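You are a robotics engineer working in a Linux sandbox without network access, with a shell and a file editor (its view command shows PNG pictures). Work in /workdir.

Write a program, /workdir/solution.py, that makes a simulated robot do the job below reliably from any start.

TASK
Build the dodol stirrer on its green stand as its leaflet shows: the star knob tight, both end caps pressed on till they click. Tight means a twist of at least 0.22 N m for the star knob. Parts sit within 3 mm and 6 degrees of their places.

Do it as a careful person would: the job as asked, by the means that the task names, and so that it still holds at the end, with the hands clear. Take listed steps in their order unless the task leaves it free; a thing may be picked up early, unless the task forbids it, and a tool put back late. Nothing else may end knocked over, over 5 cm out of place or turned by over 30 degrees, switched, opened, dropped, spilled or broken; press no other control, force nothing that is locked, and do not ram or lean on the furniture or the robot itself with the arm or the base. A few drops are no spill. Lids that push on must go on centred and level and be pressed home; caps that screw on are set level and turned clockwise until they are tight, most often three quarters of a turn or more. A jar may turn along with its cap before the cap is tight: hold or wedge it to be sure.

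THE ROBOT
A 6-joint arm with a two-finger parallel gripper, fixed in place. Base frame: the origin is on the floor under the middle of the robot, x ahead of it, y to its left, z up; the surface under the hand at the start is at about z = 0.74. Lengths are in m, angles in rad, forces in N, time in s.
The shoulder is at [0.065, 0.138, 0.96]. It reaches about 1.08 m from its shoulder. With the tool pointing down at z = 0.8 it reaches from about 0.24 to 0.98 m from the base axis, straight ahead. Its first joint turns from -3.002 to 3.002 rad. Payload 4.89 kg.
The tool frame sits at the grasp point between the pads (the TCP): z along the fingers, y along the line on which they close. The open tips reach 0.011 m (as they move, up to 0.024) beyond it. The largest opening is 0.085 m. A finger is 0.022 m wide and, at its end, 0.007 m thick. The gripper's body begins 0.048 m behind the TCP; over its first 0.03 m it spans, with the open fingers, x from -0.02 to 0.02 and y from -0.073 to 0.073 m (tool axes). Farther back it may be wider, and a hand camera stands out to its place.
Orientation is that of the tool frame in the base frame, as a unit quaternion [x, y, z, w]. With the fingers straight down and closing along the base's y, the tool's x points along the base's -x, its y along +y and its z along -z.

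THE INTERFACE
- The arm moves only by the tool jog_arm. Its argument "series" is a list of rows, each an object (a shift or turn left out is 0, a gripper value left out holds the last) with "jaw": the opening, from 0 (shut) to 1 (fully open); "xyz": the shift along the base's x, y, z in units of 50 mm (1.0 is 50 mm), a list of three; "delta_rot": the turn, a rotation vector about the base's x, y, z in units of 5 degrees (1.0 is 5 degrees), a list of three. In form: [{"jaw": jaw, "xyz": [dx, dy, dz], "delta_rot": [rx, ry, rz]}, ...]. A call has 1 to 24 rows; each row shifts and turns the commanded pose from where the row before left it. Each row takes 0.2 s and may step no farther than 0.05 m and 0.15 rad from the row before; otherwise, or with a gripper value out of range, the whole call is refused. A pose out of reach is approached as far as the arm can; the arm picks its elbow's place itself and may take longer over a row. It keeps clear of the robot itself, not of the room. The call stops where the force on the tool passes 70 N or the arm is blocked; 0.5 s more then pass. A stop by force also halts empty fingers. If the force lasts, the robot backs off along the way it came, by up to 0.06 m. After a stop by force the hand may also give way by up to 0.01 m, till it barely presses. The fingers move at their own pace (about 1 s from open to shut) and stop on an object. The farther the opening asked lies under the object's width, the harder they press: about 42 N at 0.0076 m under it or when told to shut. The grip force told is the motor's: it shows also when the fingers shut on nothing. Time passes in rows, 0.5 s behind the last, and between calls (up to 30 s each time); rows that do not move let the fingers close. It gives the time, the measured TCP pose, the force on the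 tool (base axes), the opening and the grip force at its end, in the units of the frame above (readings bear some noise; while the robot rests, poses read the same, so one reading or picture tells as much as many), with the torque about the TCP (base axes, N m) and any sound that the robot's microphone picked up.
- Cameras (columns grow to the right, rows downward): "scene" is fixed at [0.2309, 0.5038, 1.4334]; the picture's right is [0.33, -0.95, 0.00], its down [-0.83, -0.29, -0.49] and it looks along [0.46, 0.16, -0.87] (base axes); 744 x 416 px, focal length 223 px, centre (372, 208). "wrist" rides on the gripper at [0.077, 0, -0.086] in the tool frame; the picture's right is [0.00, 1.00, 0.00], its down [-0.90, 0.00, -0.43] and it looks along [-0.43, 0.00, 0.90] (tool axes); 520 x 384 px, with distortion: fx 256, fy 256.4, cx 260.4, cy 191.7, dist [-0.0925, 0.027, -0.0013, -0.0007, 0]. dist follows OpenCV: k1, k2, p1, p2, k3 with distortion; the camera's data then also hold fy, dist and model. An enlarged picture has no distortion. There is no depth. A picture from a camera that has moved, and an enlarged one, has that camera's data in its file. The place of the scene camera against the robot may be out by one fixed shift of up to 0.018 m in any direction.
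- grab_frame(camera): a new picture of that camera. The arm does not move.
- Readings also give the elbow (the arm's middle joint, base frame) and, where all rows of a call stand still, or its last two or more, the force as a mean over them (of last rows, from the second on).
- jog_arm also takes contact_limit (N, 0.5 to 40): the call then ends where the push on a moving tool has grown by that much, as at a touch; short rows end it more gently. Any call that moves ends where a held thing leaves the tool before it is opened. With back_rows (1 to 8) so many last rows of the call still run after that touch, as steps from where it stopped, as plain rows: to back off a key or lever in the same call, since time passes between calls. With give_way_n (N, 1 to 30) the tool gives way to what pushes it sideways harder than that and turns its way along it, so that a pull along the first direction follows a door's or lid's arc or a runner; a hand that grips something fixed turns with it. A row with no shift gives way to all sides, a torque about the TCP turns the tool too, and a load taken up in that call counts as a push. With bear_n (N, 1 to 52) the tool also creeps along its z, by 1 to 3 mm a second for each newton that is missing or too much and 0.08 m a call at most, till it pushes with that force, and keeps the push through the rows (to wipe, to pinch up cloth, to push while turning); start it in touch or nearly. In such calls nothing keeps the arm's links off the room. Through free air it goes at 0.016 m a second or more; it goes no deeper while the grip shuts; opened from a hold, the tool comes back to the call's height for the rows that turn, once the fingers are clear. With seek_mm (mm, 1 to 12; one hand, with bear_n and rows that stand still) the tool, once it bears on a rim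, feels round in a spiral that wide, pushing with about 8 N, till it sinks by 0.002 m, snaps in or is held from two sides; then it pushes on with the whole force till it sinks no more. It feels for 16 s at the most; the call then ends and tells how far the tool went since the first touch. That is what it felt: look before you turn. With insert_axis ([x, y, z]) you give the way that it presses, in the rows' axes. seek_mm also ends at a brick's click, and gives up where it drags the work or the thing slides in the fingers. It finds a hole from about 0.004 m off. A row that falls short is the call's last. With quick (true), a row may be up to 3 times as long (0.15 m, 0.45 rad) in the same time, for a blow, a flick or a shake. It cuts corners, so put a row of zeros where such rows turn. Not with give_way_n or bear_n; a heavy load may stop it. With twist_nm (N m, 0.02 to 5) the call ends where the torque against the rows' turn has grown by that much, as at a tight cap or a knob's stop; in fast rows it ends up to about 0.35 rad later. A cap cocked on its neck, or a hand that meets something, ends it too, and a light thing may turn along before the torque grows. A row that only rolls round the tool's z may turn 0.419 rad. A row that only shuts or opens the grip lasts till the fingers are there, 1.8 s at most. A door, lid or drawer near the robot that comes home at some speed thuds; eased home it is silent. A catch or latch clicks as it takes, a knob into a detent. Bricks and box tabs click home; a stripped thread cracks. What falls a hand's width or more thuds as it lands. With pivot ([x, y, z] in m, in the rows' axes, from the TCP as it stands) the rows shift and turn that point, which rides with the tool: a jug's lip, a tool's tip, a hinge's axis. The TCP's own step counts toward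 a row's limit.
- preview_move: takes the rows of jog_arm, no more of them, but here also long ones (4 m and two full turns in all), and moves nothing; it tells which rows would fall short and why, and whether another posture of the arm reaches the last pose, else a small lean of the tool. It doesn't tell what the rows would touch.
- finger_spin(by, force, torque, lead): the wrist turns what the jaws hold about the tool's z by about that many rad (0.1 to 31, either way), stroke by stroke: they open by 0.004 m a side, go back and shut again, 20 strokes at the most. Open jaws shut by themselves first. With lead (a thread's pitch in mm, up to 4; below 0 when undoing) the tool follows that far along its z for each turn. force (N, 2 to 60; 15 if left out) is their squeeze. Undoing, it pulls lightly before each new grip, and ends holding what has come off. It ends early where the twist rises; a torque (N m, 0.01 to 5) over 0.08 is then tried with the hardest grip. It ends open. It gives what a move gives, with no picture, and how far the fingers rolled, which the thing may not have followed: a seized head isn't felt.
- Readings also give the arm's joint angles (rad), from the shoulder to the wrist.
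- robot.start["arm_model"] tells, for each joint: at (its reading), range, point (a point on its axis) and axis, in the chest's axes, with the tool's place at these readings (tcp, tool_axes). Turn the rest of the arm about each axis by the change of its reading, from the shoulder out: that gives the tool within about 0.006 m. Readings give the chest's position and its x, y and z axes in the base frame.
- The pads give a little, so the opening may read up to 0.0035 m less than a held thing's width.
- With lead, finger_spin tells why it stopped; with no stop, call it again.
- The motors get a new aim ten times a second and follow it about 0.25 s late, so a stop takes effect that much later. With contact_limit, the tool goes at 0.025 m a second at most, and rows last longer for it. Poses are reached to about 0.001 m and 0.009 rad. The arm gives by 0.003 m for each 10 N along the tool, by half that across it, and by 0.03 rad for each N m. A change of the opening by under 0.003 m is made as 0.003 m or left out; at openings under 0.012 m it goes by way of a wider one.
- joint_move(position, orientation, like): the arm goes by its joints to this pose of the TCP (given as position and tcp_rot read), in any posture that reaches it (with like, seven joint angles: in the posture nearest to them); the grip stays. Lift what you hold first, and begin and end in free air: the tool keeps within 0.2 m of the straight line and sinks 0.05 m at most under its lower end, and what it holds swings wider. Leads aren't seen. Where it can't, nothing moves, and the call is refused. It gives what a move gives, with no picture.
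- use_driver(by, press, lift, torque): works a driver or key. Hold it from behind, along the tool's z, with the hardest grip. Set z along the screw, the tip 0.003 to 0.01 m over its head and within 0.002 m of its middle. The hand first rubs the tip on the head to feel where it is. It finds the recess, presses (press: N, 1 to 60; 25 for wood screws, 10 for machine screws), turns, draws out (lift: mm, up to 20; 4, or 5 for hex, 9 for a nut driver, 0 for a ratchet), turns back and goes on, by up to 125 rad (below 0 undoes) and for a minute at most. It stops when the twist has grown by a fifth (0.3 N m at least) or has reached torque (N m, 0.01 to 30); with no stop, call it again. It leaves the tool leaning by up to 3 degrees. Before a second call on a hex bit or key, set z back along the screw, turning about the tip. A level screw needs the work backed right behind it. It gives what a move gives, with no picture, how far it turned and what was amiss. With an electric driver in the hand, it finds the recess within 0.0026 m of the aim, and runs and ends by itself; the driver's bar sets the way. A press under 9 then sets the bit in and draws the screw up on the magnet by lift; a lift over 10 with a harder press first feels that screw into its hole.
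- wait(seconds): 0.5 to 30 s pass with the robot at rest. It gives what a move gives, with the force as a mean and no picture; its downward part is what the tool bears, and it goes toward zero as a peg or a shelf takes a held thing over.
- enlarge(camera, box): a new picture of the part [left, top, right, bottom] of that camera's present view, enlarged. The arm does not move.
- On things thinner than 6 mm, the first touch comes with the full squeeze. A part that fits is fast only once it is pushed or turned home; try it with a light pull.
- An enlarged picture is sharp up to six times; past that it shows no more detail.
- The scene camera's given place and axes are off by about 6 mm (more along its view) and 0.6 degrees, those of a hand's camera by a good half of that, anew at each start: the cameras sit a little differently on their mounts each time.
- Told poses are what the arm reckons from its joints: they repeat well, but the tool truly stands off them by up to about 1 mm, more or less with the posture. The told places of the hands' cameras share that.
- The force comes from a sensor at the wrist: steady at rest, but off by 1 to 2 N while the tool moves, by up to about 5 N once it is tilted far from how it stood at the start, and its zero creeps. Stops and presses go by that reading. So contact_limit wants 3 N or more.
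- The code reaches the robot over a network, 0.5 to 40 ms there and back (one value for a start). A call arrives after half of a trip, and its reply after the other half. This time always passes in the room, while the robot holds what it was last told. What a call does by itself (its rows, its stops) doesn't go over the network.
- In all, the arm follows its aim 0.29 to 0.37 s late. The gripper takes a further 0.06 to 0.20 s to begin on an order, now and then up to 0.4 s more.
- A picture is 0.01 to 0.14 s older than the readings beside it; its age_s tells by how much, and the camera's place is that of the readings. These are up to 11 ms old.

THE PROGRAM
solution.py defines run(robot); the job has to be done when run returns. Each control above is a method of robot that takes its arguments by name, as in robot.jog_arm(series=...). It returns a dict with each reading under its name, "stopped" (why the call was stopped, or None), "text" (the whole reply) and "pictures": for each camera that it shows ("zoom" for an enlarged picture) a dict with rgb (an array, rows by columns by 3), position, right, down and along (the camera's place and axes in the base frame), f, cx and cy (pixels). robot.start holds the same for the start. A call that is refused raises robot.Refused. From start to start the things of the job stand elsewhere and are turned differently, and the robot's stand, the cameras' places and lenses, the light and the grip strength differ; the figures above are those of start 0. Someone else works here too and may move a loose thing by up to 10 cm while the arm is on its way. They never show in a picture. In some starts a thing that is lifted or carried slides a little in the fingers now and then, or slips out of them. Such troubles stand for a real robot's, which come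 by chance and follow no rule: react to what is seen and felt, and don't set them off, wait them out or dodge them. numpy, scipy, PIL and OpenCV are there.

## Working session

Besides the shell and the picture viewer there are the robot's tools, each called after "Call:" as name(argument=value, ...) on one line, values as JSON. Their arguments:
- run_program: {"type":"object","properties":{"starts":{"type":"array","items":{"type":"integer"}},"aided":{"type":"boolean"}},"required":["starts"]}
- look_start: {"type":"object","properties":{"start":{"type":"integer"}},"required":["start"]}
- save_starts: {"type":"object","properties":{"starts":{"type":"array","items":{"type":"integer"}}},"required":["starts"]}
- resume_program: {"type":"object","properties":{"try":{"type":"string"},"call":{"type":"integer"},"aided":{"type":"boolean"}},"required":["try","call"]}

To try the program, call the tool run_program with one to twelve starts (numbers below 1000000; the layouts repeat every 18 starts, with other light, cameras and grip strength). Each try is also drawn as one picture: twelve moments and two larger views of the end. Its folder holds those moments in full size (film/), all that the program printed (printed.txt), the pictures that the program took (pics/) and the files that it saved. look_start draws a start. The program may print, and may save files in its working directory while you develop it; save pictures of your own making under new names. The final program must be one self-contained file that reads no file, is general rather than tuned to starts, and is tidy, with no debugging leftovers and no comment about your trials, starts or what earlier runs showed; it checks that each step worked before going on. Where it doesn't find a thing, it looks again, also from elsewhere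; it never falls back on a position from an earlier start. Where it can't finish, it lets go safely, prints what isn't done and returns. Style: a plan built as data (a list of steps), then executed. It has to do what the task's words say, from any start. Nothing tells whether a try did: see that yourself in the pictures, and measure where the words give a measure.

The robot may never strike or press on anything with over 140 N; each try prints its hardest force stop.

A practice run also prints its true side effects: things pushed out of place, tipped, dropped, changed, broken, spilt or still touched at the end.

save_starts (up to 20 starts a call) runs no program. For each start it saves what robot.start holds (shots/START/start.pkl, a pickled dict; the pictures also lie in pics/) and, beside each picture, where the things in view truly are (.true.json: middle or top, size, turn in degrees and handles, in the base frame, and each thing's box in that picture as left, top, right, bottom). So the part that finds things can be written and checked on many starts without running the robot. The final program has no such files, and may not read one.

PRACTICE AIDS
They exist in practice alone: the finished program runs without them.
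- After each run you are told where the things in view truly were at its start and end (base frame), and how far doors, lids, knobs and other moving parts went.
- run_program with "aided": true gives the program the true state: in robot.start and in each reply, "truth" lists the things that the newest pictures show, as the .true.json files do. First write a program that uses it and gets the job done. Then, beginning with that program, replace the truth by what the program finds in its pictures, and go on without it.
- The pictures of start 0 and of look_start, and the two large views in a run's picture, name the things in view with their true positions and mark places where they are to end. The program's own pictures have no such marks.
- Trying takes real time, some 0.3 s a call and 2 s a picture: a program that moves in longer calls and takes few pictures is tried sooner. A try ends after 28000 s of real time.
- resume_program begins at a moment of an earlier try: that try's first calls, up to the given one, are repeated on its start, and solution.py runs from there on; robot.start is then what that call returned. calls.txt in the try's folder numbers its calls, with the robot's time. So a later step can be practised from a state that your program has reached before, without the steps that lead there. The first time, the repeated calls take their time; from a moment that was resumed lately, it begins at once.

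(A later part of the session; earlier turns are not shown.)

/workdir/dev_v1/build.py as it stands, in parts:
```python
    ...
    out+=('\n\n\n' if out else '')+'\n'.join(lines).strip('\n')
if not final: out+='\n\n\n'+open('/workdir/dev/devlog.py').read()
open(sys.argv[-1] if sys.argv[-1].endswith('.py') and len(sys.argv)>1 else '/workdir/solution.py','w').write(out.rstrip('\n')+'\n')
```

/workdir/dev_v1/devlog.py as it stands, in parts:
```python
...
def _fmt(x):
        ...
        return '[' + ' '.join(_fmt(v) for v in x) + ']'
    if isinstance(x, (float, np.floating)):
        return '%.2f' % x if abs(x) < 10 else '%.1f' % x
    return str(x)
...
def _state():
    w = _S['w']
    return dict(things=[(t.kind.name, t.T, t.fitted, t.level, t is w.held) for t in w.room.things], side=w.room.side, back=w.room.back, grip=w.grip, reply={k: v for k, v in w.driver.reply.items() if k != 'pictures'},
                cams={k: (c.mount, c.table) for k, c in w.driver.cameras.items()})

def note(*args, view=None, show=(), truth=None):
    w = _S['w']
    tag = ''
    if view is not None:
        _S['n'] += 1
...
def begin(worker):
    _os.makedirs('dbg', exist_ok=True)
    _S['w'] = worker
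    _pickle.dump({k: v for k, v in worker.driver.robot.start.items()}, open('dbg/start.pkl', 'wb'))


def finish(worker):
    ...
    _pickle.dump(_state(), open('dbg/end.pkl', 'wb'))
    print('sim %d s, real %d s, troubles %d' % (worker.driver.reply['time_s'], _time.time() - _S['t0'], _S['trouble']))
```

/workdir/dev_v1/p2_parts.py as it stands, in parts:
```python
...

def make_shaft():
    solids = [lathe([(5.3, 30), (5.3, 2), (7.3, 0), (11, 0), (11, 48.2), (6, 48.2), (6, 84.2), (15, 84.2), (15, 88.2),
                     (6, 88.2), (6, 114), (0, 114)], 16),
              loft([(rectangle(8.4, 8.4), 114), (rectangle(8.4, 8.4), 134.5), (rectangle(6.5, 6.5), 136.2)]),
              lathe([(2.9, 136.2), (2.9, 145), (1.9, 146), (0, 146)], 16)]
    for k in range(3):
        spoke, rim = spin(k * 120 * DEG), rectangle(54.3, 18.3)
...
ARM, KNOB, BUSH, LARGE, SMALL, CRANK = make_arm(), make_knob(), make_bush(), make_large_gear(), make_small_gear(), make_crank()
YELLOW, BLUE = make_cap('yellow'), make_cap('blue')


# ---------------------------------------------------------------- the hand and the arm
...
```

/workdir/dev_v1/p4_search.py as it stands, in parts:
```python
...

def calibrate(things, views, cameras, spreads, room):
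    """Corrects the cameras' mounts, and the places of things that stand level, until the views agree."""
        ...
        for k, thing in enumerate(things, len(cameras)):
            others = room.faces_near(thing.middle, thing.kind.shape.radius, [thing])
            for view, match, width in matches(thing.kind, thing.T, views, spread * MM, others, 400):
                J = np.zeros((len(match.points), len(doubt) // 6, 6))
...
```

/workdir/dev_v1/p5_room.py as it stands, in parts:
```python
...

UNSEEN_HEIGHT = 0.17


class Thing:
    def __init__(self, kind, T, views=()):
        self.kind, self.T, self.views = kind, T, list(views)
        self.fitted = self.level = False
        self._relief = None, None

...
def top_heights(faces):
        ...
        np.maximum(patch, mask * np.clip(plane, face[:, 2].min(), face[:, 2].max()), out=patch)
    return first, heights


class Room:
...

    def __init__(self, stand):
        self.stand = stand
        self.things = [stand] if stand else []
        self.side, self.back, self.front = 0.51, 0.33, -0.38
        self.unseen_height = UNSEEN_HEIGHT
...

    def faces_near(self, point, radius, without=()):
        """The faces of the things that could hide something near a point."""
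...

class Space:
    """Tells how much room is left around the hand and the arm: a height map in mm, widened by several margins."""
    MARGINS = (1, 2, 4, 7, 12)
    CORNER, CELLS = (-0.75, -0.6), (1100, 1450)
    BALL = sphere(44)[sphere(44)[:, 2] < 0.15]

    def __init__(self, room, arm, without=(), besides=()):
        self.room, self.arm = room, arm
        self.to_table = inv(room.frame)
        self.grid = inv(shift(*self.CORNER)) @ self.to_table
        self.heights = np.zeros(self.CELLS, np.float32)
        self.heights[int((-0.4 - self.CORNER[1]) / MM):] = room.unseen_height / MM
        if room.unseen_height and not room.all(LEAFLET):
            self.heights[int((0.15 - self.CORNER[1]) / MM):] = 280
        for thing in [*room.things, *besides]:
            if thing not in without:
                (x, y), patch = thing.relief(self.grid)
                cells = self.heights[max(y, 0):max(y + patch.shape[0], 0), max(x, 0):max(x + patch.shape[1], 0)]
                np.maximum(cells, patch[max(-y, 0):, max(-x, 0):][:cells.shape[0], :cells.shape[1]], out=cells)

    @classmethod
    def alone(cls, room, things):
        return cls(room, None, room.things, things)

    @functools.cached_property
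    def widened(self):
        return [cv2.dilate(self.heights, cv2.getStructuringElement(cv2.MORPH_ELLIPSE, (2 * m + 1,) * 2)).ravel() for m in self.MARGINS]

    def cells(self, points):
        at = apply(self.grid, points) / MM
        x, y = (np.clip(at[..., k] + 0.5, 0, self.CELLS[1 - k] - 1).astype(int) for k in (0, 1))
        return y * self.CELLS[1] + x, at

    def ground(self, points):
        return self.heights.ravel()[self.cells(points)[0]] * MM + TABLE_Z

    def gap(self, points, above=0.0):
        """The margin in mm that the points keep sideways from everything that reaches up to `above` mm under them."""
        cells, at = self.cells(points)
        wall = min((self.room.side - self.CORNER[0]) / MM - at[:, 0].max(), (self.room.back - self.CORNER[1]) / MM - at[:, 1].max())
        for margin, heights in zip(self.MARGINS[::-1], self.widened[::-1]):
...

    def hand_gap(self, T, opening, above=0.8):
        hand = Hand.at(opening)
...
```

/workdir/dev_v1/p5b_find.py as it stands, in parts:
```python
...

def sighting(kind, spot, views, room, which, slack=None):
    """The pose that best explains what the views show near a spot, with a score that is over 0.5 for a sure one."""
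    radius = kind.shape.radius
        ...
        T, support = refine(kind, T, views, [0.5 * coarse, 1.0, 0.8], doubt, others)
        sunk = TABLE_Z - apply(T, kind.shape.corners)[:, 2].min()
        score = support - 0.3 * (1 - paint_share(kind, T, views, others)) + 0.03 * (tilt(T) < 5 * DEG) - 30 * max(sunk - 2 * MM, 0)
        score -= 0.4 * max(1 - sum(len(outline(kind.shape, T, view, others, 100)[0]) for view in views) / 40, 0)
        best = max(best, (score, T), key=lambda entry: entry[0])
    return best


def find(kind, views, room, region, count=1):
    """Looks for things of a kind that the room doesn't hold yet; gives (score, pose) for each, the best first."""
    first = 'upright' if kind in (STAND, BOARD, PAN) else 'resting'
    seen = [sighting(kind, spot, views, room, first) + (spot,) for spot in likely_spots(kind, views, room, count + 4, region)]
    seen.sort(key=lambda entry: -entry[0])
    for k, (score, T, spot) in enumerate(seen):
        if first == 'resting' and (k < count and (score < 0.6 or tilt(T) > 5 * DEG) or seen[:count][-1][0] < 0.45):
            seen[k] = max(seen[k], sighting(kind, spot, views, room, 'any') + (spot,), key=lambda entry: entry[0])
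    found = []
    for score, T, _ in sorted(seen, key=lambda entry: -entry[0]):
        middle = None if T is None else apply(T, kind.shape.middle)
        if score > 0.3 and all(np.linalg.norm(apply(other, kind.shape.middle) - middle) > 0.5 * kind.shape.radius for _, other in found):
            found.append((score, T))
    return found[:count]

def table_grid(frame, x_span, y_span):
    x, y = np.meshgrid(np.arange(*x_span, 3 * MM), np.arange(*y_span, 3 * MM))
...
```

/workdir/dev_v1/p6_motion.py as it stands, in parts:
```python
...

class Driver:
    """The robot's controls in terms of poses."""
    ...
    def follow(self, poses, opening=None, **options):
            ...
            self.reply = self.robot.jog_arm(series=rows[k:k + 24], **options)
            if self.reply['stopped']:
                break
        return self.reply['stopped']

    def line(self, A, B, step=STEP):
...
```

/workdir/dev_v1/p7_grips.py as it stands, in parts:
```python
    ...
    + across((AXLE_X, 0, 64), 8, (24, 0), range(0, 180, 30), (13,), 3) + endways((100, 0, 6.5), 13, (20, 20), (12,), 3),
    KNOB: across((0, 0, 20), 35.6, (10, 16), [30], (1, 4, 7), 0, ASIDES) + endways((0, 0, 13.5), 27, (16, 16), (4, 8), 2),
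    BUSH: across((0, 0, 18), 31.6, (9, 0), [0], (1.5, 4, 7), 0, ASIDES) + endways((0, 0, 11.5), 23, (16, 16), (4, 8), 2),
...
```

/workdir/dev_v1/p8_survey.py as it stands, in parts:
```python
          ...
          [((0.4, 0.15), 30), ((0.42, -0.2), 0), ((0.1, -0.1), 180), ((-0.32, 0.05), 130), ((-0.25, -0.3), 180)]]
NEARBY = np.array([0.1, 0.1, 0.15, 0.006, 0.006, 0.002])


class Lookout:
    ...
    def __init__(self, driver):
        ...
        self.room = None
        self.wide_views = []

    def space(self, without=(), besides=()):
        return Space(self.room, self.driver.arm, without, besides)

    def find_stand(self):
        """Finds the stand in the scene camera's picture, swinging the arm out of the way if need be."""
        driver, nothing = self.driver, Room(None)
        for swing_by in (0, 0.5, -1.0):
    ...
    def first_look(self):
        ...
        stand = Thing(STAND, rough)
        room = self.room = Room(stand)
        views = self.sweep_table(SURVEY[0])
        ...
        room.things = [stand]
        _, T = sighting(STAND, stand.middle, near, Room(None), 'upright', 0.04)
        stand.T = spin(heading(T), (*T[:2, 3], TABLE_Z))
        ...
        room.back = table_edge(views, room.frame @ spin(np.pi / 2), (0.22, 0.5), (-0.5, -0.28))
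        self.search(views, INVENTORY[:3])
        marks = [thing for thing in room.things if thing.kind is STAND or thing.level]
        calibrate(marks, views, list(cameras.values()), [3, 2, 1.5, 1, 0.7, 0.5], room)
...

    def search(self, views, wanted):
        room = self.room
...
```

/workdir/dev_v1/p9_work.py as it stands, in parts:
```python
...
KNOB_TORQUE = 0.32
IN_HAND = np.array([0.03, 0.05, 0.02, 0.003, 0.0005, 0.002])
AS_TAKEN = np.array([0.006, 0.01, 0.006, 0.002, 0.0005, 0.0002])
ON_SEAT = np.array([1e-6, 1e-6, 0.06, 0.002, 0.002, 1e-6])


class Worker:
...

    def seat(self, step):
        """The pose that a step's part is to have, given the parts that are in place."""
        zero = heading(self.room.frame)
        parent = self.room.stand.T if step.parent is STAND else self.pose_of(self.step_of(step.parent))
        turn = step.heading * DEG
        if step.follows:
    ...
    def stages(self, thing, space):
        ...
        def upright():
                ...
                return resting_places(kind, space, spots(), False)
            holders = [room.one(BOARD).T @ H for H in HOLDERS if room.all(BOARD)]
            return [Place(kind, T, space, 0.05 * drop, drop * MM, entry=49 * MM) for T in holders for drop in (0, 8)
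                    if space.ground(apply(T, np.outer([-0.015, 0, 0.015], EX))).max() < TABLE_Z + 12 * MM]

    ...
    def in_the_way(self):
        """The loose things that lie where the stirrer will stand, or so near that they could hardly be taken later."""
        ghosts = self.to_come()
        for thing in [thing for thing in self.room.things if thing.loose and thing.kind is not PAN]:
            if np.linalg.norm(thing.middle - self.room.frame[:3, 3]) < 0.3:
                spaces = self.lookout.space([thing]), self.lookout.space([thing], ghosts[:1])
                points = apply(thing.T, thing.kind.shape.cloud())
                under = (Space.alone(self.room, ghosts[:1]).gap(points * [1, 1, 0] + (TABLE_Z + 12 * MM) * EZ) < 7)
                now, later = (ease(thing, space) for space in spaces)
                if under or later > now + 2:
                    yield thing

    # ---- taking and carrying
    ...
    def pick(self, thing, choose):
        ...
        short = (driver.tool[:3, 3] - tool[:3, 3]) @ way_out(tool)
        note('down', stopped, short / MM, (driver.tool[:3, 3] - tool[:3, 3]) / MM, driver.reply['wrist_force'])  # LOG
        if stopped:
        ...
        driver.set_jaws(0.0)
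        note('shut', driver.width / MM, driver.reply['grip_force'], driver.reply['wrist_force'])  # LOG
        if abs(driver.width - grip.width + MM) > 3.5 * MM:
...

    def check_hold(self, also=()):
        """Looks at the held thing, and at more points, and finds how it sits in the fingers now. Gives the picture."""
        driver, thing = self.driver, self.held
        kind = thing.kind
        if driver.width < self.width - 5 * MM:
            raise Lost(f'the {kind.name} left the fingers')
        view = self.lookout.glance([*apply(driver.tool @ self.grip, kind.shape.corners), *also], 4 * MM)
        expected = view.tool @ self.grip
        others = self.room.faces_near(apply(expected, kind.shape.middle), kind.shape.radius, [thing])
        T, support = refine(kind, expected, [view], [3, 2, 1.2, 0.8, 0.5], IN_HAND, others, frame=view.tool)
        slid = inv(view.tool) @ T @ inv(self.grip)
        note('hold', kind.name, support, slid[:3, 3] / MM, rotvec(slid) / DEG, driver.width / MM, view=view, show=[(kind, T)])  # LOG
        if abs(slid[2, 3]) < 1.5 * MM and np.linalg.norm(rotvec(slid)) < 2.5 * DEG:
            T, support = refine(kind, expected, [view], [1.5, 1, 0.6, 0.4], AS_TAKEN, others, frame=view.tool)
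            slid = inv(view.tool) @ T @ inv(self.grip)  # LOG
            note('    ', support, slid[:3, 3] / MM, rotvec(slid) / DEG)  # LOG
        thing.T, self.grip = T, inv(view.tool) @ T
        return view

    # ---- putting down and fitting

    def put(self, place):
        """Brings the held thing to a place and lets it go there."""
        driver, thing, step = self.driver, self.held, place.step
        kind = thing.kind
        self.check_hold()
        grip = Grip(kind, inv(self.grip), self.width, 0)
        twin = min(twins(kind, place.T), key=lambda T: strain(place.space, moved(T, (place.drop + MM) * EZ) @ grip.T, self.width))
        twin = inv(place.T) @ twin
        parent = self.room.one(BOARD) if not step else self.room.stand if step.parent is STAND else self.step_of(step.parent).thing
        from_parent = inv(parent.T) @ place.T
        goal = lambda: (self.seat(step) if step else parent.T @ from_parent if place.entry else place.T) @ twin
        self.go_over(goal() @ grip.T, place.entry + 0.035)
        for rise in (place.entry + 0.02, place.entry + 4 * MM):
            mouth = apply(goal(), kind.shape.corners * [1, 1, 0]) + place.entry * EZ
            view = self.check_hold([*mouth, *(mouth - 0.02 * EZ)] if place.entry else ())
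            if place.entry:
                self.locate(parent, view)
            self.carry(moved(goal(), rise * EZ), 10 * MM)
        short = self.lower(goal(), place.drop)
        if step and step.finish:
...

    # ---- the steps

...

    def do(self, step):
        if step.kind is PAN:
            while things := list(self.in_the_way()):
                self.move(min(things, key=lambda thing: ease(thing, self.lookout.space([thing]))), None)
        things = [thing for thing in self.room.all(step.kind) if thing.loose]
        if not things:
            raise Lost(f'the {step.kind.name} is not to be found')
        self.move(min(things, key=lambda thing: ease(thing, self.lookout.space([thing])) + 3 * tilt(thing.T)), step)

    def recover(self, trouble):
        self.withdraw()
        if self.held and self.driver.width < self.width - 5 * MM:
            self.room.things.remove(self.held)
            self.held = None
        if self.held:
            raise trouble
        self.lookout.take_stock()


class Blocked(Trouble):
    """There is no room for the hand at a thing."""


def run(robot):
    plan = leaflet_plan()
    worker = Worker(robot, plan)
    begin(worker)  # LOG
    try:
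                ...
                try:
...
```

```bash
cd /workdir/dev; python - <<'EOF'
import re
s=open('p5_room.py').read()
a=s.index('class Space:')
s=s[:a]+'''class Space:
    """Tells how much room some things leave around the hand and the arm: a height map, widened by several margins (mm)."""
    MARGINS = (1, 2, 4, 7, 12)
    CORNER, CELLS = (-0.75, -0.6), (1100, 1450)
    BALL = sphere(44)[sphere(44)[:, 2] < 0.15]

    def __init__(self, room, things, arm=None, unseen_height=0.0):
        self.room, self.arm = room, arm
        self.grid = inv(room.frame @ shift(*self.CORNER))
        self.heights = np.zeros(self.CELLS, np.int16)
        self.heights[int((-0.4 - self.CORNER[1]) / MM):] = unseen_height / GRAIN
        if unseen_height and not room.all(LEAFLET):
            self.heights[int((0.15 - self.CORNER[1]) / MM):] = 0.28 / GRAIN
        for thing in things:
            (x, y), patch = thing.relief(self.grid)
            cells = self.heights[max(y, 0):max(y + patch.shape[0], 0), max(x, 0):max(x + patch.shape[1], 0)]
            np.maximum(cells, patch[max(-y, 0):, max(-x, 0):][:cells.shape[0], :cells.shape[1]], out=cells)

    @functools.cached_property
    def widened(self):
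        maps = [self.heights]
        for more, form in zip(np.diff((0, *self.MARGINS)), (cv2.MORPH_CROSS, cv2.MORPH_RECT) + (cv2.MORPH_ELLIPSE,) * 3):
            maps.append(cv2.dilate(maps[-1], cv2.getStructuringElement(form, (2 * int(more) + 1,) * 2)))
        return [heights.ravel() for heights in maps[1:]]

    def cells(self, points):
        at = apply(self.grid / MM, points)
        x, y = (np.clip(at[..., k] + 0.5, 0, self.CELLS[1 - k] - 1).astype(int) for k in (0, 1))
        return y * self.CELLS[1] + x, at

    def ground(self, points):
        return self.heights.ravel()[self.cells(points)[0]] * GRAIN + TABLE_Z

    def gap(self, points, above=0.0):
        """The margin in mm that the points keep sideways from everything that reaches up to `above` mm under them."""
        cells, at = self.cells(points)
        wall = min((self.room.side - self.CORNER[0]) / MM - at[:, 0].max(), (self.room.back - self.CORNER[1]) / MM - at[:, 1].max())
        levels = (at[:, 2] - above) * (MM / GRAIN)
        for margin, heights in zip(self.MARGINS[::-1], self.widened[::-1]):
            touching = levels <= heights[cells]
            if not touching.any():
                return min(margin, wall - 2)
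            cells, levels = cells[touching], levels[touching]
        return min(0, wall - 2)

'''+s[s.index('    def hand_gap'):]
s=s.replace("UNSEEN_HEIGHT = 0.17\n","UNSEEN_HEIGHT = 0.17\nGRAIN = 0.05 * MM\n")
s=s.replace("    return first, heights\n","    return first, (heights * (MM / GRAIN)).astype(np.int16)\n")
s=s.replace('''        self.fitted = self.level = False
''','''        self.fitted = self.level = self.sure = False
''')
s=s.replace('''    def faces_near(self''','''    def but(self, *things):
        return [thing for thing in self.things if thing not in things]

    def holders(self):
        """The poses of paddles that stand in the board's holders."""
        return [board.T @ H for board in self.all(BOARD) for H in HOLDERS]

    def faces_round(self, thing):
        return self.faces_near(thing.middle, thing.kind.shape.radius, [thing])

    def faces_near(self''')
open('p5_room.py','w').write(s)

s=open('p4_search.py').read()
s=s.replace("others = room.faces_near(thing.middle, thing.kind.shape.radius, [thing])\n            for view, match, width in matches(thing.kind, thing.T, views, spread * MM, others, 400):",
"for view, match, width in matches(thing.kind, thing.T, views, spread * MM, room.faces_round(thing), 400):")
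s=s.replace('''def calibrate(''','''def best_fit(kind, guesses, views, spreads, doubt, others=None, frame=None):
    """Fits from several first guesses and gives the best result; the first guess is preferred a little."""
    rough = [refine(kind, T, views, spreads[:2], doubt, others, 130, frame) for T in guesses]
    order = np.argsort([-support - 0.03 * (k == 0) for k, (_, support) in enumerate(rough)])
    return max((refine(kind, guesses[k], views, spreads, doubt, others, frame=frame) for k in order[:3]), key=lambda fit: fit[1])


def calibrate(''')
open('p4_search.py','w').write(s)

s=open('p2_parts.py').read()
s=s.replace('''def make_shaft():
    solids = [lathe([(5.3, 30), (5.3, 2), (7.3, 0), (11, 0), (11, 48.2), (6, 48.2), (6, 84.2), (15, 84.2), (15, 88.2),
                     (6, 88.2), (6, 114), (0, 114)], 16),
              loft([(rectangle(8.4, 8.4), 114), (rectangle(8.4, 8.4), 134.5), (rectangle(6.5, 6.5), 136.2)]),
              lathe([(2.9, 136.2), (2.9, 145), (1.9, 146), (0, 146)], 16)]
''','''def shaft_top():
    return [loft([(rectangle(8.4, 8.4), 114), (rectangle(8.4, 8.4), 134.5), (rectangle(6.5, 6.5), 136.2)]),
            lathe([(2.9, 136.2), (2.9, 145), (1.9, 146), (0, 146)], 16)]


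def make_shaft():
    solids = [lathe([(5.3, 30), (5.3, 2), (7.3, 0), (11, 0), (11, 48.2), (6, 48.2), (6, 84.2), (15, 84.2), (15, 88.2),
                     (6, 88.2), (6, 114), (0, 114)], 16), *shaft_top()]
''')
s=s.replace("YELLOW, BLUE = make_cap('yellow'), make_cap('blue')\n","YELLOW, BLUE = make_cap('yellow'), make_cap('blue')\nSQUARE = Kind('square of the shaft', 'mirror', 4, shaft_top())\n")
open('p2_parts.py','w').write(s)

s=open('p7_grips.py').read()
s=s.replace("across((0, 0, 20), 35.6, (10, 16), [30]","across((0, 0, 20), 39, (10, 12), [30]")
open('p7_grips.py','w').write(s)

s=open('p5b_find.py').read()
a=s.index("def sighting("); b=s.index("def table_grid")
s=s[:a]+'''def credibility(kind, T, support, views, others):
    """A score for a fitted pose that is over 0.5 for a sure one."""
    sunk = TABLE_Z - apply(T, kind.shape.corners)[:, 2].min()
    shown = sum(len(outline(kind.shape, T, view, others, 100)[0]) for view in views)
    return (support - 0.3 * (1 - paint_share(kind, T, views, others)) + 0.03 * (tilt(T) < 5 * DEG)
            - 30 * max(sunk - 2 * MM, 0) - 0.4 * max(1 - shown / 40, 0))


'''+s[a:b].replace('''    """The pose that best explains what the views show near a spot, with a score that is over 0.5 for a sure one."""''','''    """The pose that best explains what the views show near a spot, with its score."""''').replace('''        sunk = TABLE_Z - apply(T, kind.shape.corners)[:, 2].min()
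        score = support - 0.3 * (1 - paint_share(kind, T, views, others)) + 0.03 * (tilt(T) < 5 * DEG) - 30 * max(sunk - 2 * MM, 0)
        score -= 0.4 * max(1 - sum(len(outline(kind.shape, T, view, others, 100)[0]) for view in views) / 40, 0)
        best = max(best, (score, T), key=lambda entry: entry[0])
''','''        best = max(best, (credibility(kind, T, support, views, others), T), key=lambda entry: entry[0])
''').replace('''def find(kind, views, room, region, count=1):
    """Looks for things of a kind that the room doesn't hold yet; gives (score, pose) for each, the best first."""
    first = 'upright' if kind in (STAND, BOARD, PAN) else 'resting'
    seen = [sighting(kind, spot, views, room, first) + (spot,) for spot in likely_spots(kind, views, room, count + 4, region)]
''','''def find(kind, views, room, region, count=1, refuted=()):
    """Looks for things of a kind that the room doesn't hold yet; gives (score, pose) for each, the best first.

    Places where a closer look has shown no such thing are passed over.
    """
    def new(middle, poses):
        return all(np.linalg.norm(apply(T, kind.shape.middle) - middle) > 0.5 * kind.shape.radius for T in poses)

    def look(spot, which):
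        score, T = sighting(kind, spot, views, room, which)
        return score if T is not None and new(apply(T, kind.shape.middle), refuted) else -1, T, spot

    first = 'upright' if kind in (STAND, BOARD, PAN) else 'resting'
    seen = [look(spot, first) for spot in likely_spots(kind, views, room, count + 4 + len(refuted), region)]
''').replace("sighting(kind, spot, views, room, 'any') + (spot,)","look(spot, 'any')").replace('''        middle = None if T is None else apply(T, kind.shape.middle)
        if score > 0.3 and all(np.linalg.norm(apply(other, kind.shape.middle) - middle) > 0.5 * kind.shape.radius for _, other in found):
''','''        if score > 0.27 and new(apply(T, kind.shape.middle), [other for _, other in found]):
''')+s[b:]
open('p5b_find.py','w').write(s)

s=open('p8_survey.py').read()
s=s.replace('''        self.wide_views = []

    def space(self, without=(), besides=()):
        return Space(self.room, self.driver.arm, without, besides)
''','''
    def space(self, without=(), besides=()):
        return Space(self.room, [*self.room.but(*without), *besides], self.driver.arm, self.room.unseen_height)
''')
s=s.replace("        self.search(views, INVENTORY[:3])\n","        self.search(views, INVENTORY[:3], [])\n")
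a=s.index("    def search(self")
s=s[:a]+'''    def search(self, views, wanted, refuted):
        room = self.room
        region = table_grid(room.frame, (-0.6, room.side + 0.02), (-0.47, room.back))
        for kind, count in wanted:
            for score, T in find(kind, views, room, region, count, [thing.T for thing in refuted if thing.kind is kind]):
                thing = Thing(kind, T, views)
                room.things.append(thing)
                self.settle(thing)
                note('found', kind.name, score, thing)  # LOG

    def doubtful(self):
        return [thing for thing in self.room.things if thing.loose and not thing.sure]

    def take_stock(self, views=()):
        """Makes sure of the loose things and finds the missing ones, from further viewpoints if need be."""
        room, refuted = self.room, []
        room.unseen_height = UNSEEN_HEIGHT
        views = list(views) or self.sweep_table(SURVEY[0])
        for thing in room.things:
            thing.sure = thing.sure and thing.loose and self.still_there(thing, views)
        for stops in [[], [], *SURVEY[1:], [], []]:
            if self.missing() and stops:
                views += self.sweep_table(stops)
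            self.search(views, self.missing(), refuted)
            while self.doubtful():
                thing = min(self.doubtful(), key=lambda thing: np.linalg.norm(thing.middle - self.driver.tool[:3, 3]))
                if not self.confirm(thing, views):
                    room.things.remove(thing)
                    refuted.append(thing)
        room.unseen_height = 0.0
        snapshot(self, views)  # LOG

    def still_there(self, thing, views):
        T, support = refine(thing.kind, thing.T, views, [2, 1, 0.8], NEARBY, self.room.faces_round(thing))
        return support > 0.45 and apart(thing.kind, T, thing.T) < 3 * MM

    def confirm(self, thing, views):
        """Takes a closer look at what seems to be a thing, from a second side if the first leaves doubt."""
        kind, room = thing.kind, self.room
        outwards = np.arctan2(*(thing.middle - self.driver.arm.base)[1::-1]) - heading(room.frame)
        close = []
        for turn in (180, 90, 270):
            if len(close) == 2 or not self.view_from(thing.middle, 0.32 + 0.4 * kind.shape.radius, outwards / DEG + turn - 90):
                continue
            close.append(self.glance(apply(thing.T, kind.shape.corners), 15 * MM))
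            others = room.faces_round(thing)
            T, support = refine(kind, thing.T, close, [3, 2, 1.2, 0.8], FREE, others)
            score = credibility(kind, T, support, close, others)
            if score < 0.55 and kind is not PAN:
                elsewhere = Room(room.stand, room.but(thing))
                score, T = max((score, T), sighting(kind, thing.middle, close, elsewhere, 'any'), key=lambda entry: entry[0])
            note('confirm', kind.name, score, support, view=close[-1], show=[(kind, T)])  # LOG
            if score > 0.42:
                thing.views = close + [view for view in views if refine(kind, T, [view], [1.5, 0.8], ON_SPOT, others, 120)[1] > 0.4]
                thing.T = refine(kind, T, thing.views, [1.5, 1, 0.6], FREE, others)[0]
                self.settle(thing)
                self.tell_arms_apart(thing)
                note('   now', thing, truth=thing)  # LOG
            thing.sure = score > (0.55 if len(close) == 1 else 0.42)
            if thing.sure:
                break
        views += close
        return thing.sure

    def tell_arms_apart(self, thing):
        """Turns the shaft's frame to the one arm of the three that is in line with its square."""
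        if thing.kind is SHAFT:
            view = self.glance(apply(thing.T, SQUARE.shape.corners))
            poses = [thing.T @ spin(k * 120 * DEG) for k in range(3)]
            fits = [refine(SQUARE, T, [view], [1.5, 0.8, 0.4, 0.25], np.array([0.02] * 3 + [0.002] * 3)) for T in poses]
            k = int(np.argmax([support for _, support in fits]))
            note('square', [support for _, support in fits], view=view, show=[(SQUARE, fits[k][0])])  # LOG
            thing.T = poses[k]

    def settle(self, thing):
        """Where a thing is about to lie flat on what is under it, or stands in a holder, makes its pose exactly that."""
        kind, room = thing.kind, self.room
        down = -thing.T[2, :3]
        turns = [spin(a)[:3, :3] for a in np.arange(0, 2 * np.pi, 2 * np.pi / (kind.fold or 360))]
        flat = max((turn @ -R[2] for R in rests(kind) for turn in turns), key=lambda way: way @ down)
        off = np.arccos(np.clip(flat @ down, -1, 1))
        T = turned(thing.T, swing(thing.T[:3, :3] @ flat, -EZ), thing.middle)
        points = apply(T, kind.shape.corners)
        feet = points[points[:, 2] < points[:, 2].min() + 0.6 * MM]
        ground = Space(room, room.but(thing)).ground(feet + 0.08 * (feet.mean(0) - feet))
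        level = min(TABLE_Z + np.array([0, 8, 10, 14.5]) * MM, key=lambda z: abs(z - np.median(ground)))
        even = np.abs(ground - level).max() < 0.7 * MM
        slack = max(2.5 * MM / kind.shape.radius, 2 * DEG) if even else 0.5 * MM / kind.shape.radius
        thing.level = kind is BOARD or off < slack and abs(feet[0, 2] - level) < (7 if even else 1.5) * MM
        T[2, 3] += (TABLE_Z if kind is BOARD else level) - points[:, 2].min()
        if kind is PADDLE and tilt(thing.T) < 30 * DEG:
            thing.level = False
            for holder in [holder for holder in room.holders() if apart(kind, thing.T, holder) < 10 * MM]:
                T, thing.level = nearest_twin(kind, holder, thing.T), True
        if thing.level:
            thing.T = refine(kind, T, thing.views[-3:] if thing.sure else thing.views, [2, 1, 0.6], ON_LEVEL, room.faces_round(thing))[0]

    def glance(self, points, margin=8 * MM):
        return self.driver.close_up('wrist', (np.asarray(points)[:, None] + margin * sphere(8)).reshape(-1, 3))

    def observe(self, thing):
        """Takes a picture of a loose thing from where the hand is, and fits its pose anew."""
        kind, others = thing.kind, self.room.faces_round(thing)
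        view = self.glance(apply(thing.T, kind.shape.corners))
        T, support = refine(kind, thing.T, [view], [4, 2.5, 1.5, 0.9, 0.6], NEARBY, others)
        score = credibility(kind, T, support, [view], others)
        note('observe', kind.name, support, score, apart(kind, T, thing.T) / MM, view=view, show=[(kind, T)])  # LOG
        if score < 0.36:
            thing.sure = False
            raise Lost(f'the {kind.name} is not where it was seen')
        thing.views = (thing.views if apart(kind, T, thing.T) < 4 * MM else []) + [view]
        thing.T = refine(kind, T, thing.views, [1.2, 0.8, 0.5], FREE, others)[0]
        self.settle(thing)
        note('   now', thing, truth=thing)  # LOG
'''
s=s.replace("NEARBY = np.array([0.1, 0.1, 0.15, 0.006, 0.006, 0.002])\n","NEARBY = np.array([0.1, 0.1, 0.15, 0.006, 0.006, 0.002])\nON_SPOT = np.array([0.005] * 3 + [0.0005] * 3)\n")
s=s.replace("Room(None), 'upright'","Room(None, []), 'upright'").replace("self.driver, Room(None)","self.driver, Room(None, [])").replace("Room(stand)","Room(stand, [stand])")
open('p8_survey.py','w').write(s)
s=open('p5_room.py').read()
s=s.replace('''    def __init__(self, stand):
        self.stand = stand
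        self.things = [stand] if stand else []
''','''    def __init__(self, stand, things):
        self.stand, self.things = stand, things
''')
open('p5_room.py','w').write(s)
EOF
sed -i 's/Room(None)/Room(None,[])/; s/Room(stand)/Room(stand,[stand])/' t10.py; sed -i 's/Room(things\[0\])/Room(things[0],things)/' t11.py
```

```text
(no output)
```

```bash
cd /workdir/dev; python - <<'EOF'
s=open('p6_motion.py').read()
s=s.replace('''class Driver:''','''class Slipped(Trouble):
    """The held thing has left the fingers."""


class Driver:''')
s=s.replace('''            if self.reply['stopped']:
                break
        return self.reply['stopped']
''','''            if 'left the tool' in (self.reply['stopped'] or ''):
                raise Slipped('a part slipped out of the fingers')
            if self.reply['stopped']:
                break
        return self.reply['stopped']
''')
open('p6_motion.py','w').write(s)

s=open('p9_work.py').read()
s=s.replace('''            holders = [room.one(BOARD).T @ H for H in HOLDERS if room.all(BOARD)]
            return [Place(kind, T, space, 0.05 * drop, drop * MM, entry=49 * MM) for T in holders for drop in (0, 8)
''','''            return [Place(kind, T, space, 0.05 * drop, drop * MM, entry=49 * MM) for T in room.holders() for drop in (0, 8)
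''')
s=s.replace('''        ghosts = self.to_come()
        for thing in [thing for thing in self.room.things if thing.loose and thing.kind is not PAN]:
            if np.linalg.norm(thing.middle - self.room.frame[:3, 3]) < 0.3:
                spaces = self.lookout.space([thing]), self.lookout.space([thing], ghosts[:1])
                points = apply(thing.T, thing.kind.shape.cloud())
                under = (Space.alone(self.room, ghosts[:1]).gap(points * [1, 1, 0] + (TABLE_Z + 12 * MM) * EZ) < 7)
                now, later = (ease(thing, space) for space in spaces)
                if under or later > now + 2:
                    yield thing
''','''        pan = self.to_come()[:1]
        footprint, found = Space(self.room, pan), []
        for thing in [thing for thing in self.room.things if thing.loose and thing.kind is not PAN]:
            points = apply(thing.T, thing.kind.shape.cloud()) * [1, 1, 0] + (TABLE_Z + 12 * MM) * EZ
            if np.linalg.norm(points - self.room.frame[:3, 3], axis=1).min() < 0.2:
                now = ease(thing, self.lookout.space([thing]))
                if footprint.gap(points) < 7 or ease(thing, self.lookout.space([thing], pan)) > now + 2:
                    found.append((now, thing))
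        return [thing for _, thing in sorted(found, key=lambda entry: entry[0])]
''')
a=s.index("    def check_hold("); b=s.index("    # ---- the steps")
s=s[:a]+'''    def check_hold(self, also=()):
        """Looks at the held thing, and at more points, and finds how it sits in the fingers now. Gives the picture."""
        driver, thing = self.driver, self.held
        kind = thing.kind
        if driver.width < self.width - 5 * MM:
            raise Slipped(f'the {kind.name} slipped out of the fingers')
        view = self.lookout.glance([*apply(driver.tool @ self.grip, kind.shape.corners), *also], 6 * MM)
        tool, expected = view.tool, view.tool @ self.grip
        others = self.room.faces_near(apply(expected, kind.shape.middle), kind.shape.radius, [thing])
        T, support = refine(kind, expected, [view], [1.5, 1, 0.6, 0.45], AS_TAKEN, others, frame=tool)
        guesses = [moved(turned(expected, turn * DEG * tool[:3, 1], tool[:3, 3]), -slide * MM * way_out(tool))
                   for turn in (0, 7, -7, 15, -15) for slide in (0, 4, 8)]
        slid, better = best_fit(kind, guesses, [view], [3, 2, 1.2, 0.7, 0.45], SLIDING, others, tool)
        note('hold', kind.name, support, motion(tool, expected, T), 'or', better, motion(tool, expected, slid), driver.width / MM, view=view, show=[(kind, T), (kind, slid)], truth=(kind, T))  # LOG
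        thing.T = slid if better > support + 0.1 else T
        self.grip = inv(tool) @ thing.T
        if max(support, better) < 0.25:
            raise Trouble(f'the {kind.name} does not sit right in the fingers')
        return view

    # ---- putting down and fitting

    def put(self, place):
        """Brings the held thing to a place and lets it go there."""
        thing, step = self.held, place.step
        self.check_hold()
        lifted = lambda T: moved(T, (place.drop + MM) * EZ) @ inv(self.grip)
        twin = inv(place.T) @ min(twins(thing.kind, place.T), key=lambda T: strain(place.space, lifted(T), self.width))
        parent = self.parent_of(step) if step else self.room.one(BOARD) if place.entry else self.room.stand
        from_parent = inv(parent.T) @ place.T
        goal = lambda: (self.seat(step) if step else parent.T @ from_parent) @ twin
        self.go_over(goal() @ inv(self.grip), place.entry + 0.035)
        for attempt in range(3):
            self.line_up(goal, place.entry, parent)
            short = self.lower(goal(), place.drop)
            if not place.entry or step and step.finish:
                break
            if attempt and short > place.entry - 4 * MM:
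                short = self.seek(goal(), place.drop)
            if short < place.entry - 4 * MM:
                short = self.work_in(goal(), place.drop, short)
                break
            self.carry(moved(self.driver.tool @ self.grip, 20 * MM * EZ), 10 * MM)
        if short > (place.entry - 4 * MM if place.entry else 5 * MM) and not (step and step.finish):
            raise Trouble(f'the {thing.kind.name} does not go into its place')
        if step and step.finish:
            getattr(self, step.finish)(goal())
        thing.T = goal() @ inv(twin)
        self.let_go(self.width, place.space)
        if step:
            self.verify(step, thing)
        else:
            self.lookout.observe(thing)

    def carry(self, T, step, **options):
        """Moves the held thing straight to a pose."""
        return self.driver.straight(T @ inv(self.grip), step, **options)

    def line_up(self, goal, entry, parent):
        """Brings the held thing just over its goal, looking at it and at what it goes on along the way."""
        for rise in (0.02, 0.004):
            mouth = apply(goal(), self.held.kind.shape.corners * [1, 1, 0]) + entry * EZ
            view = self.check_hold([*mouth, *(mouth - 0.02 * EZ)] if entry else ())
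            if entry:
                self.locate(parent, view)
            if self.carry(moved(goal(), (entry + rise) * EZ), 10 * MM, **({'contact_limit': 10} if rise < 0.01 else {})):
                break

    def locate(self, thing, view):
        """Fits the place and heading of a thing that stands at a known height to a picture."""
        others = self.room.faces_round(thing)
        T, support = refine(thing.kind, thing.T, [view], [1.5, 1, 0.6, 0.45], ON_SEAT, others)
        if thing.kind in (SHAFT, SMALL):
            guesses = [thing.T @ spin(turn * DEG) for turn in (0, 3, -3, 6, -6, 10, -10, 14, -14)]
            spun, better = best_fit(thing.kind, guesses, [view], [2, 1.2, 0.7, 0.45], ON_SEAT, others)
            T, support = (spun, better) if better > support + 0.08 else (T, support)
        note('parent', thing.kind.name, support, motion(self.room.frame @ inv(self.room.frame) @ thing.T, thing.T, T), view=view, show=[(thing.kind, T)] + ([(self.held.kind, self.held.T)] if self.held else []), truth=(thing.kind, T))  # LOG
        if support > 0.3:
            thing.T = T

    def height_over(self, T):
        return (self.driver.tool @ self.grip)[2, 3] - T[2, 3]

    def lower(self, T, drop):
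        """Lowers the held thing till it stands on something; gives the height that it is short by."""
        stopped = self.carry(moved(T, (drop - 2 * MM) * EZ), 3 * MM, contact_limit=8)
        note('lower', bool(stopped), ((self.driver.tool @ self.grip)[:3, 3] - T[:3, 3]) / MM, reading=True)  # LOG
        return self.height_over(T) - drop

    def seek(self, T, drop):
        """Feels for the opening that the held thing has missed."""
        self.driver.follow([self.driver.tool] * 2, bear_n=12, seek_mm=3, insert_axis=[0, 0, -1])
        note('seek', self.driver.reply['stopped'], ((self.driver.tool @ self.grip)[:3, 3] - T[:3, 3]) / MM, reading=True)  # LOG
        return self.height_over(T) - drop

    def work_in(self, T, drop, short):
        """Bears on the held thing, turning it to and fro, till it is down on its seat."""
        driver = self.driver
        for push, sway in ((8, 3), (8, 8), (20, 4), (35, 2)):
            if short < 1.5 * MM:
                break
            sway *= DEG * (0.3 if self.held.kind in (PADDLE, ARM) else 1)
            turns = sway * np.sin(np.linspace(0, 2 * np.pi, 17)[1:])
            driver.follow([turned(driver.tool, turn * EZ, T[:3, 3]) for turn in turns], bear_n=push, insert_axis=[0, 0, -1])
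            short = self.height_over(T) - drop
            note('work', push, driver.reply['stopped'], ((driver.tool @ self.grip)[:3, 3] - T[:3, 3]) / MM, reading=True)  # LOG
        return short

    def screw(self, T):
        driver = self.driver
        for _ in range(4):
            driver.reply = driver.robot.finger_spin(by=25, force=25, torque=KNOB_TORQUE, lead=1.25)
            note('spin', self.height_over(T) / MM, driver.reply['stopped'], reading=True)  # LOG
            if driver.reply['stopped']:
                break

    def press(self, T):
        driver = self.driver
        for push in (15, 30, 48):
            driver.follow([driver.tool] * 8, bear_n=push, insert_axis=[0, 0, -1])
            note('press', push, self.height_over(T) / MM, driver.reply['stopped'], reading=True)  # LOG
            if 'click' in driver.reply['text']:
                break

    def verify(self, step, thing):
        """Looks whether a part that was let go sits in its place; only then does it count as fitted."""
        kind, others = thing.kind, self.room.faces_round(thing)
        view = self.lookout.glance(apply(thing.T, kind.shape.corners))
        turns = (0, 4, -4, 8, -8, 13, -13) if kind.fold else (0,)
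        turns = range(0, 60, 10) if kind is KNOB else turns
        guesses = [moved(thing.T @ spin(turn * DEG), rise * MM * EZ) for rise in (0, 4, 9) for turn in turns]
        T, support = best_fit(kind, guesses, [view], [2.5, 1.5, 0.9, 0.55], SEATED, others)
        high, turn = T[2, 3] - thing.T[2, 3], wrap(heading(T) - heading(thing.T))
        note('verify', kind.name, support, motion(thing.T, thing.T, T), view=view, show=[(kind, T)], truth=(kind, T))  # LOG
        if support < 0.3 or high > 2.5 * MM or tilt(T) > 4 * DEG:
            thing.T, thing.sure = T, False
            raise Trouble(f'the {kind.name} does not sit right')
        thing.T = thing.T @ spin(turn if kind.fold else 0)
        step.thing, thing.fitted = thing, True
        self.locate(thing, view)

'''+s[b:]
s=s.replace('''        parent = self.room.stand.T if step.parent is STAND else self.pose_of(self.step_of(step.parent))
''','''        parent = self.room.stand.T if step.parent is STAND else self.pose_of(self.step_of(step.parent))
''')
s=s.replace('''    def seat(self, step):''','''    def parent_of(self, step):
        return self.room.stand if step.parent is STAND else self.step_of(step.parent).thing

    def seat(self, step):''')
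s=s.replace('''IN_HAND = np.array([0.03, 0.05, 0.02, 0.003, 0.0005, 0.002])
AS_TAKEN = np.array([0.006, 0.01, 0.006, 0.002, 0.0005, 0.0002])
ON_SEAT = np.array([1e-6, 1e-6, 0.06, 0.002, 0.002, 1e-6])
''','''# How far a pose may be off in turn about and shift along three axes: the tool's for a held thing, else the base's.
AS_TAKEN = np.array([0.006, 0.01, 0.006, 0.002, 0.0005, 0.0002])
SLIDING = np.array([0.01, 0.08, 0.01, 0.003, 0.0005, 0.003])
ON_SEAT = np.array([1e-6, 1e-6, 0.04, 0.001, 0.001, 1e-6])
SEATED = np.array([0.015, 0.015, 0.06, 0.0005, 0.0005, 0.003])
''')
a=s.index("    def do(self, step):"); b=s.index("class Blocked")
s=s[:a]+'''    def do(self, step):
        for _ in range(12 if step.kind is PAN else 0):
            things = self.in_the_way()
            if not things:
                break
            self.move(things[0], None)
        things = [thing for thing in self.room.all(step.kind) if thing.loose]
        if not things:
            raise Lost(f'the {step.kind.name} is not to be found')
        self.move(min(things, key=lambda thing: ease(thing, self.lookout.space([thing])) + 3 * tilt(thing.T)), step)

    def set_down(self):
        """Lowers whatever is in the fingers onto a free spot of the table, by feel, and lets go."""
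        driver, thing = self.driver, self.held
        space = self.lookout.space([thing])
        for spot in free_spots(self.lookout.space([thing], self.to_come()), self.room, thing.kind.shape.radius + 0.03, 3):
            points = apply(driver.tool, np.r_[self.load(), Hand.at(self.width).extremes])
            way = spot - apply(driver.tool @ self.grip, thing.kind.shape.middle)
            tool = moved(driver.tool, np.r_[way[:2], TABLE_Z - points[:, 2].min()])
            if driver.arm.joints(tool) is not None and space.arm_gap(driver.arm.joints(tool)) > 4:
                self.go_over(tool, 0.05)
                driver.straight(moved(tool, -2 * MM * EZ), 4 * MM, contact_limit=6)
                break
        thing.T = driver.tool @ self.grip
        self.let_go(self.width, space)

    def free_hand(self, trouble):
        """Gets the hand empty and into free air."""
        thing = self.held
        try:
            if thing and not isinstance(trouble, Slipped):
                self.withdraw()
                self.set_down()
        except Slipped:
            pass
        if thing:
            thing.sure, self.held = False, None
        self.withdraw()


'''+s[b:]
s=s.replace('''                    if not attempts_left:
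                        raise
                    worker.recover(trouble)
''','''                    worker.free_hand(trouble)
                    if not attempts_left:
                        raise
                    worker.lookout.take_stock()
''')
s=s.replace("note('down', stopped, short / MM, (driver.tool[:3, 3] - tool[:3, 3]) / MM, driver.reply['wrist_force'])","note('down', bool(stopped), (driver.tool[:3, 3] - tool[:3, 3]) / MM)")
s=s.replace("note('shut', driver.width / MM, driver.reply['grip_force'], driver.reply['wrist_force'])","note('shut', driver.width / MM, driver.reply['grip_force'], reading=True)")
s=s.replace("motion(self.room.frame @ inv(self.room.frame) @ thing.T, thing.T, T)","motion(thing.T, thing.T, T)")
open('p9_work.py','w').write(s)

s=open('devlog.py').read()
s=s.replace('''def note(*args, view=None, show=(), truth=None):
    w = _S['w']
    tag = \'\'
''','''def motion(frame, A, B):
    D = inv(frame) @ B @ inv(A) @ frame
    return '(%.1f %.1f %.1f | %.1f %.1f %.1f)' % (*D[:3, 3] / MM, *rotvec(D) / DEG)


_NAMES = {'pan': 'stirrer pan', 'paddle': 'stirrer paddle'}


def _truth(kind, T):
    entries = [t for t in _S.get('truth') or [] if t['name'] == _NAMES.get(kind.name, kind.name) and 'centre' in t]
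    if not entries:
        return ''
    c = apply(T, (kind.shape.corners.min(0) + kind.shape.corners.max(0)) / 2)
    t = min(entries, key=lambda t: np.linalg.norm(c - t['centre']))
    e = _S['w'].room.frame[:3, :3].T @ (c - t['centre']) / MM
    yaw = wrap(np.arctan2(T[1, 0], T[0, 0]) - t['yaw'] * DEG, 2 * np.pi / (1 if kind is SHAFT else kind.fold or 1e9)) / DEG
    return ' ERR %.0f %.0f %.0f y%.0f t%.0f' % (*e, yaw, tilt(T) / DEG - t['tilt'])


class _Spy:
    def __init__(self, robot):
        self._robot, self.start, self.Refused = robot, robot.start, robot.Refused

    def __getattr__(self, name):
        def call(**kw):
            reply = getattr(self._robot, name)(**kw)
            if reply.get('truth'):
                _S['truth'] = reply['truth']
            extra = {k: v for k, v in reply.items() if k not in _USUAL}
            if name != 'enlarge' and extra:
                _S['extra'] = extra
                if any('sound' in k or 'hear' in k or 'mic' in k for k in extra):
                    with open('log.txt', 'a') as f:
                        f.write('%4d SOUND %s\\n' % (reply['time_s'], extra))
            with open('replies.txt', 'a') as f:
                if name != 'enlarge':
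                    f.write('%s %s\\n   %s\\n' % (name, {k: (len(v) if k == 'series' else v) for k, v in kw.items()}, reply['text'].replace('\\n', ' | ')))
            return reply
        return call


_USUAL = {'position', 'tcp_rot', 'wrist_force', 'mean force', 'torque', 'grip_width', 'grip_force', 'joint angles', 'stopped', 'text', 'time_s', 'pictures', 'truth', 'elbow', 'chest position', 'chest axes'}


def note(*args, view=None, show=(), truth=None, reading=False):
    w = _S['w']
    tag = ''
    if reading:
        r = w.driver.reply
        args += ('F', list(np.round(r['wrist_force'], 1)), 'M', r['torque'], 'w', r['grip_width'] / MM)
    if truth is not None:
        args += (_truth(*((truth.kind, truth.T) if isinstance(truth, Thing) else truth)),)
''')
s=s.replace("    _S['w'] = worker\n","    _S['w'] = worker\n    worker.driver.robot = _Spy(worker.driver.robot)\n")
s=s.replace("if k != 'pictures'}","if k not in ('pictures', 'truth')}, truth=_S.get('truth')")
s=s.replace("""    print('sim %d s, real %d s, troubles %d' % (worker.driver.reply['time_s'], _time.time() - _S['t0'], _S['trouble']))""",
"""    import resource
    print('sim %d s, real %d s, cpu %d s, %d MB, troubles %d' % (worker.driver.reply['time_s'], _time.time() - _S['t0'], _time.process_time(), resource.getrusage(0).ru_maxrss // 1024, _S['trouble']))""")
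s=s.replace("    if isinstance(x, (float, np.floating)):\n        return '%.2f' % x if abs(x) < 10 else '%.1f' % x","    if isinstance(x, (float, np.floating)):\n        return '%.2g' % x if 0.01 <= abs(x) < 1 else '%.1f' % x")
open('devlog.py','w').write(s)
EOF
sed -i 's/^for m in (p8_survey,p9_work): m.note=.*/for m in (p8_survey,p9_work): m.note=lambda *a,**k:None; m.motion=lambda *a:0/' t14.py
python build.py; python -m pyflakes ../solution.py 2>/dev/null | head; python - <<'EOF'
import cProfile,pstats,sys
sys.argv=['x','22','22']
sys.path.insert(0,'/workdir/dev')
import t14
w=t14.worker(22)
pr=cProfile.Profile(); pr.enable(); print(t14.dry(w)); pr.disable()
pstats.Stats(pr).sort_stats('cumtime').print_stats(28)
EOF
```

```text
~pae 3.2(50,59) | ~pae 4.1(50,45) | pan 0.3(10,0) | pat 0.9(12,7) | pae 0.8(16,0) | pae 0.8(16,0) | pae 0.7(16,0) | gem 0.6(44,0) | stb 2.6(39,0) | brh 0.5(31,0) | lar 0.8(26,0) | smr 0.6(24,0) | crk 2.1(26,15) | yep 1.9(18,22) | blp 0.8(18,0)
         5873723 function calls (5830615 primitive calls) in 7.862 seconds

   Ordered by: cumulative time
   List reduced from 290 to 28 due to restriction <28>

   ncalls  tottime  percall  cumtime  percall filename:lineno(function)
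        1    0.000    0.000    7.862    7.862 /workdir/dev/t14.py:13(dry)
       13    0.003    0.000    7.862    0.605 /workdir/dev/p9_work.py:369(do)
      140    0.011    0.000    6.883    0.049 /workdir/dev/p7_grips.py:169(hop)
       25    0.000    0.000    5.037    0.201 /workdir/dev/p7_grips.py:183(ease)
43335/32529    0.010    0.000    3.808    0.000 {built-in method builtins.min}
       16    0.000    0.000    3.800    0.238 /workdir/dev/p9_work.py:378(<lambda>)
     2151    0.012    0.000    3.042    0.001 /workdir/dev/p7_grips.py:155(hold)
     1721    0.019    0.000    3.031    0.002 /workdir/dev/p7_grips.py:161(best_twin)
94579/62617    0.038    0.000    2.882    0.000 {built-in method builtins.sorted}
     6243    0.017    0.000    2.857    0.000 /workdir/dev/p7_grips.py:162(<genexpr>)
     4522    0.028    0.000    2.840    0.001 /workdir/dev/p7_grips.py:114(strain)
       15    0.000    0.000    2.036    0.136 /workdir/dev/p9_work.py:346(move)
       15    0.000    0.000    2.035    0.136 /workdir/dev/t14.py:15(pick)
       15    0.000    0.000    2.035    0.136 /workdir/dev/p9_work.py:350(<lambda>)
       15    0.000    0.000    2.035    0.136 /workdir/dev/p9_work.py:94(next_hop)
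        3    0.002    0.001    2.023    0.674 /workdir/dev/p9_work.py:104(in_the_way)
       15    0.000    0.000    2.020    0.135 /workdir/dev/p7_grips.py:221(way_to)
       49    0.000    0.000    1.850    0.038 /workdir/dev/p7_grips.py:226(cheapest)
       11    0.008    0.001    1.761    0.160 /workdir/dev/p7_grips.py:78(grip_table)
       11    0.397    0.036    1.739    0.158 /workdir/dev/p7_grips.py:58(grips)
     3292    0.202    0.000    1.703    0.001 /workdir/dev/p1_geometry.py:209(cloud)
     3256    0.012    0.000    1.635    0.001 /workdir/dev/p7_grips.py:48(clear)
     1310    0.002    0.000    1.529    0.001 /workdir/dev/p7_grips.py:53(fits)
     4522    0.015    0.000    1.372    0.000 /workdir/dev/p7_grips.py:102(jaw_room)
     6647    0.018    0.000    1.353    0.000 /workdir/dev/p5_room.py:134(hand_gap)
    15591    0.204    0.000    1.252    0.000 /workdir/dev/p5_room.py:122(gap)
```

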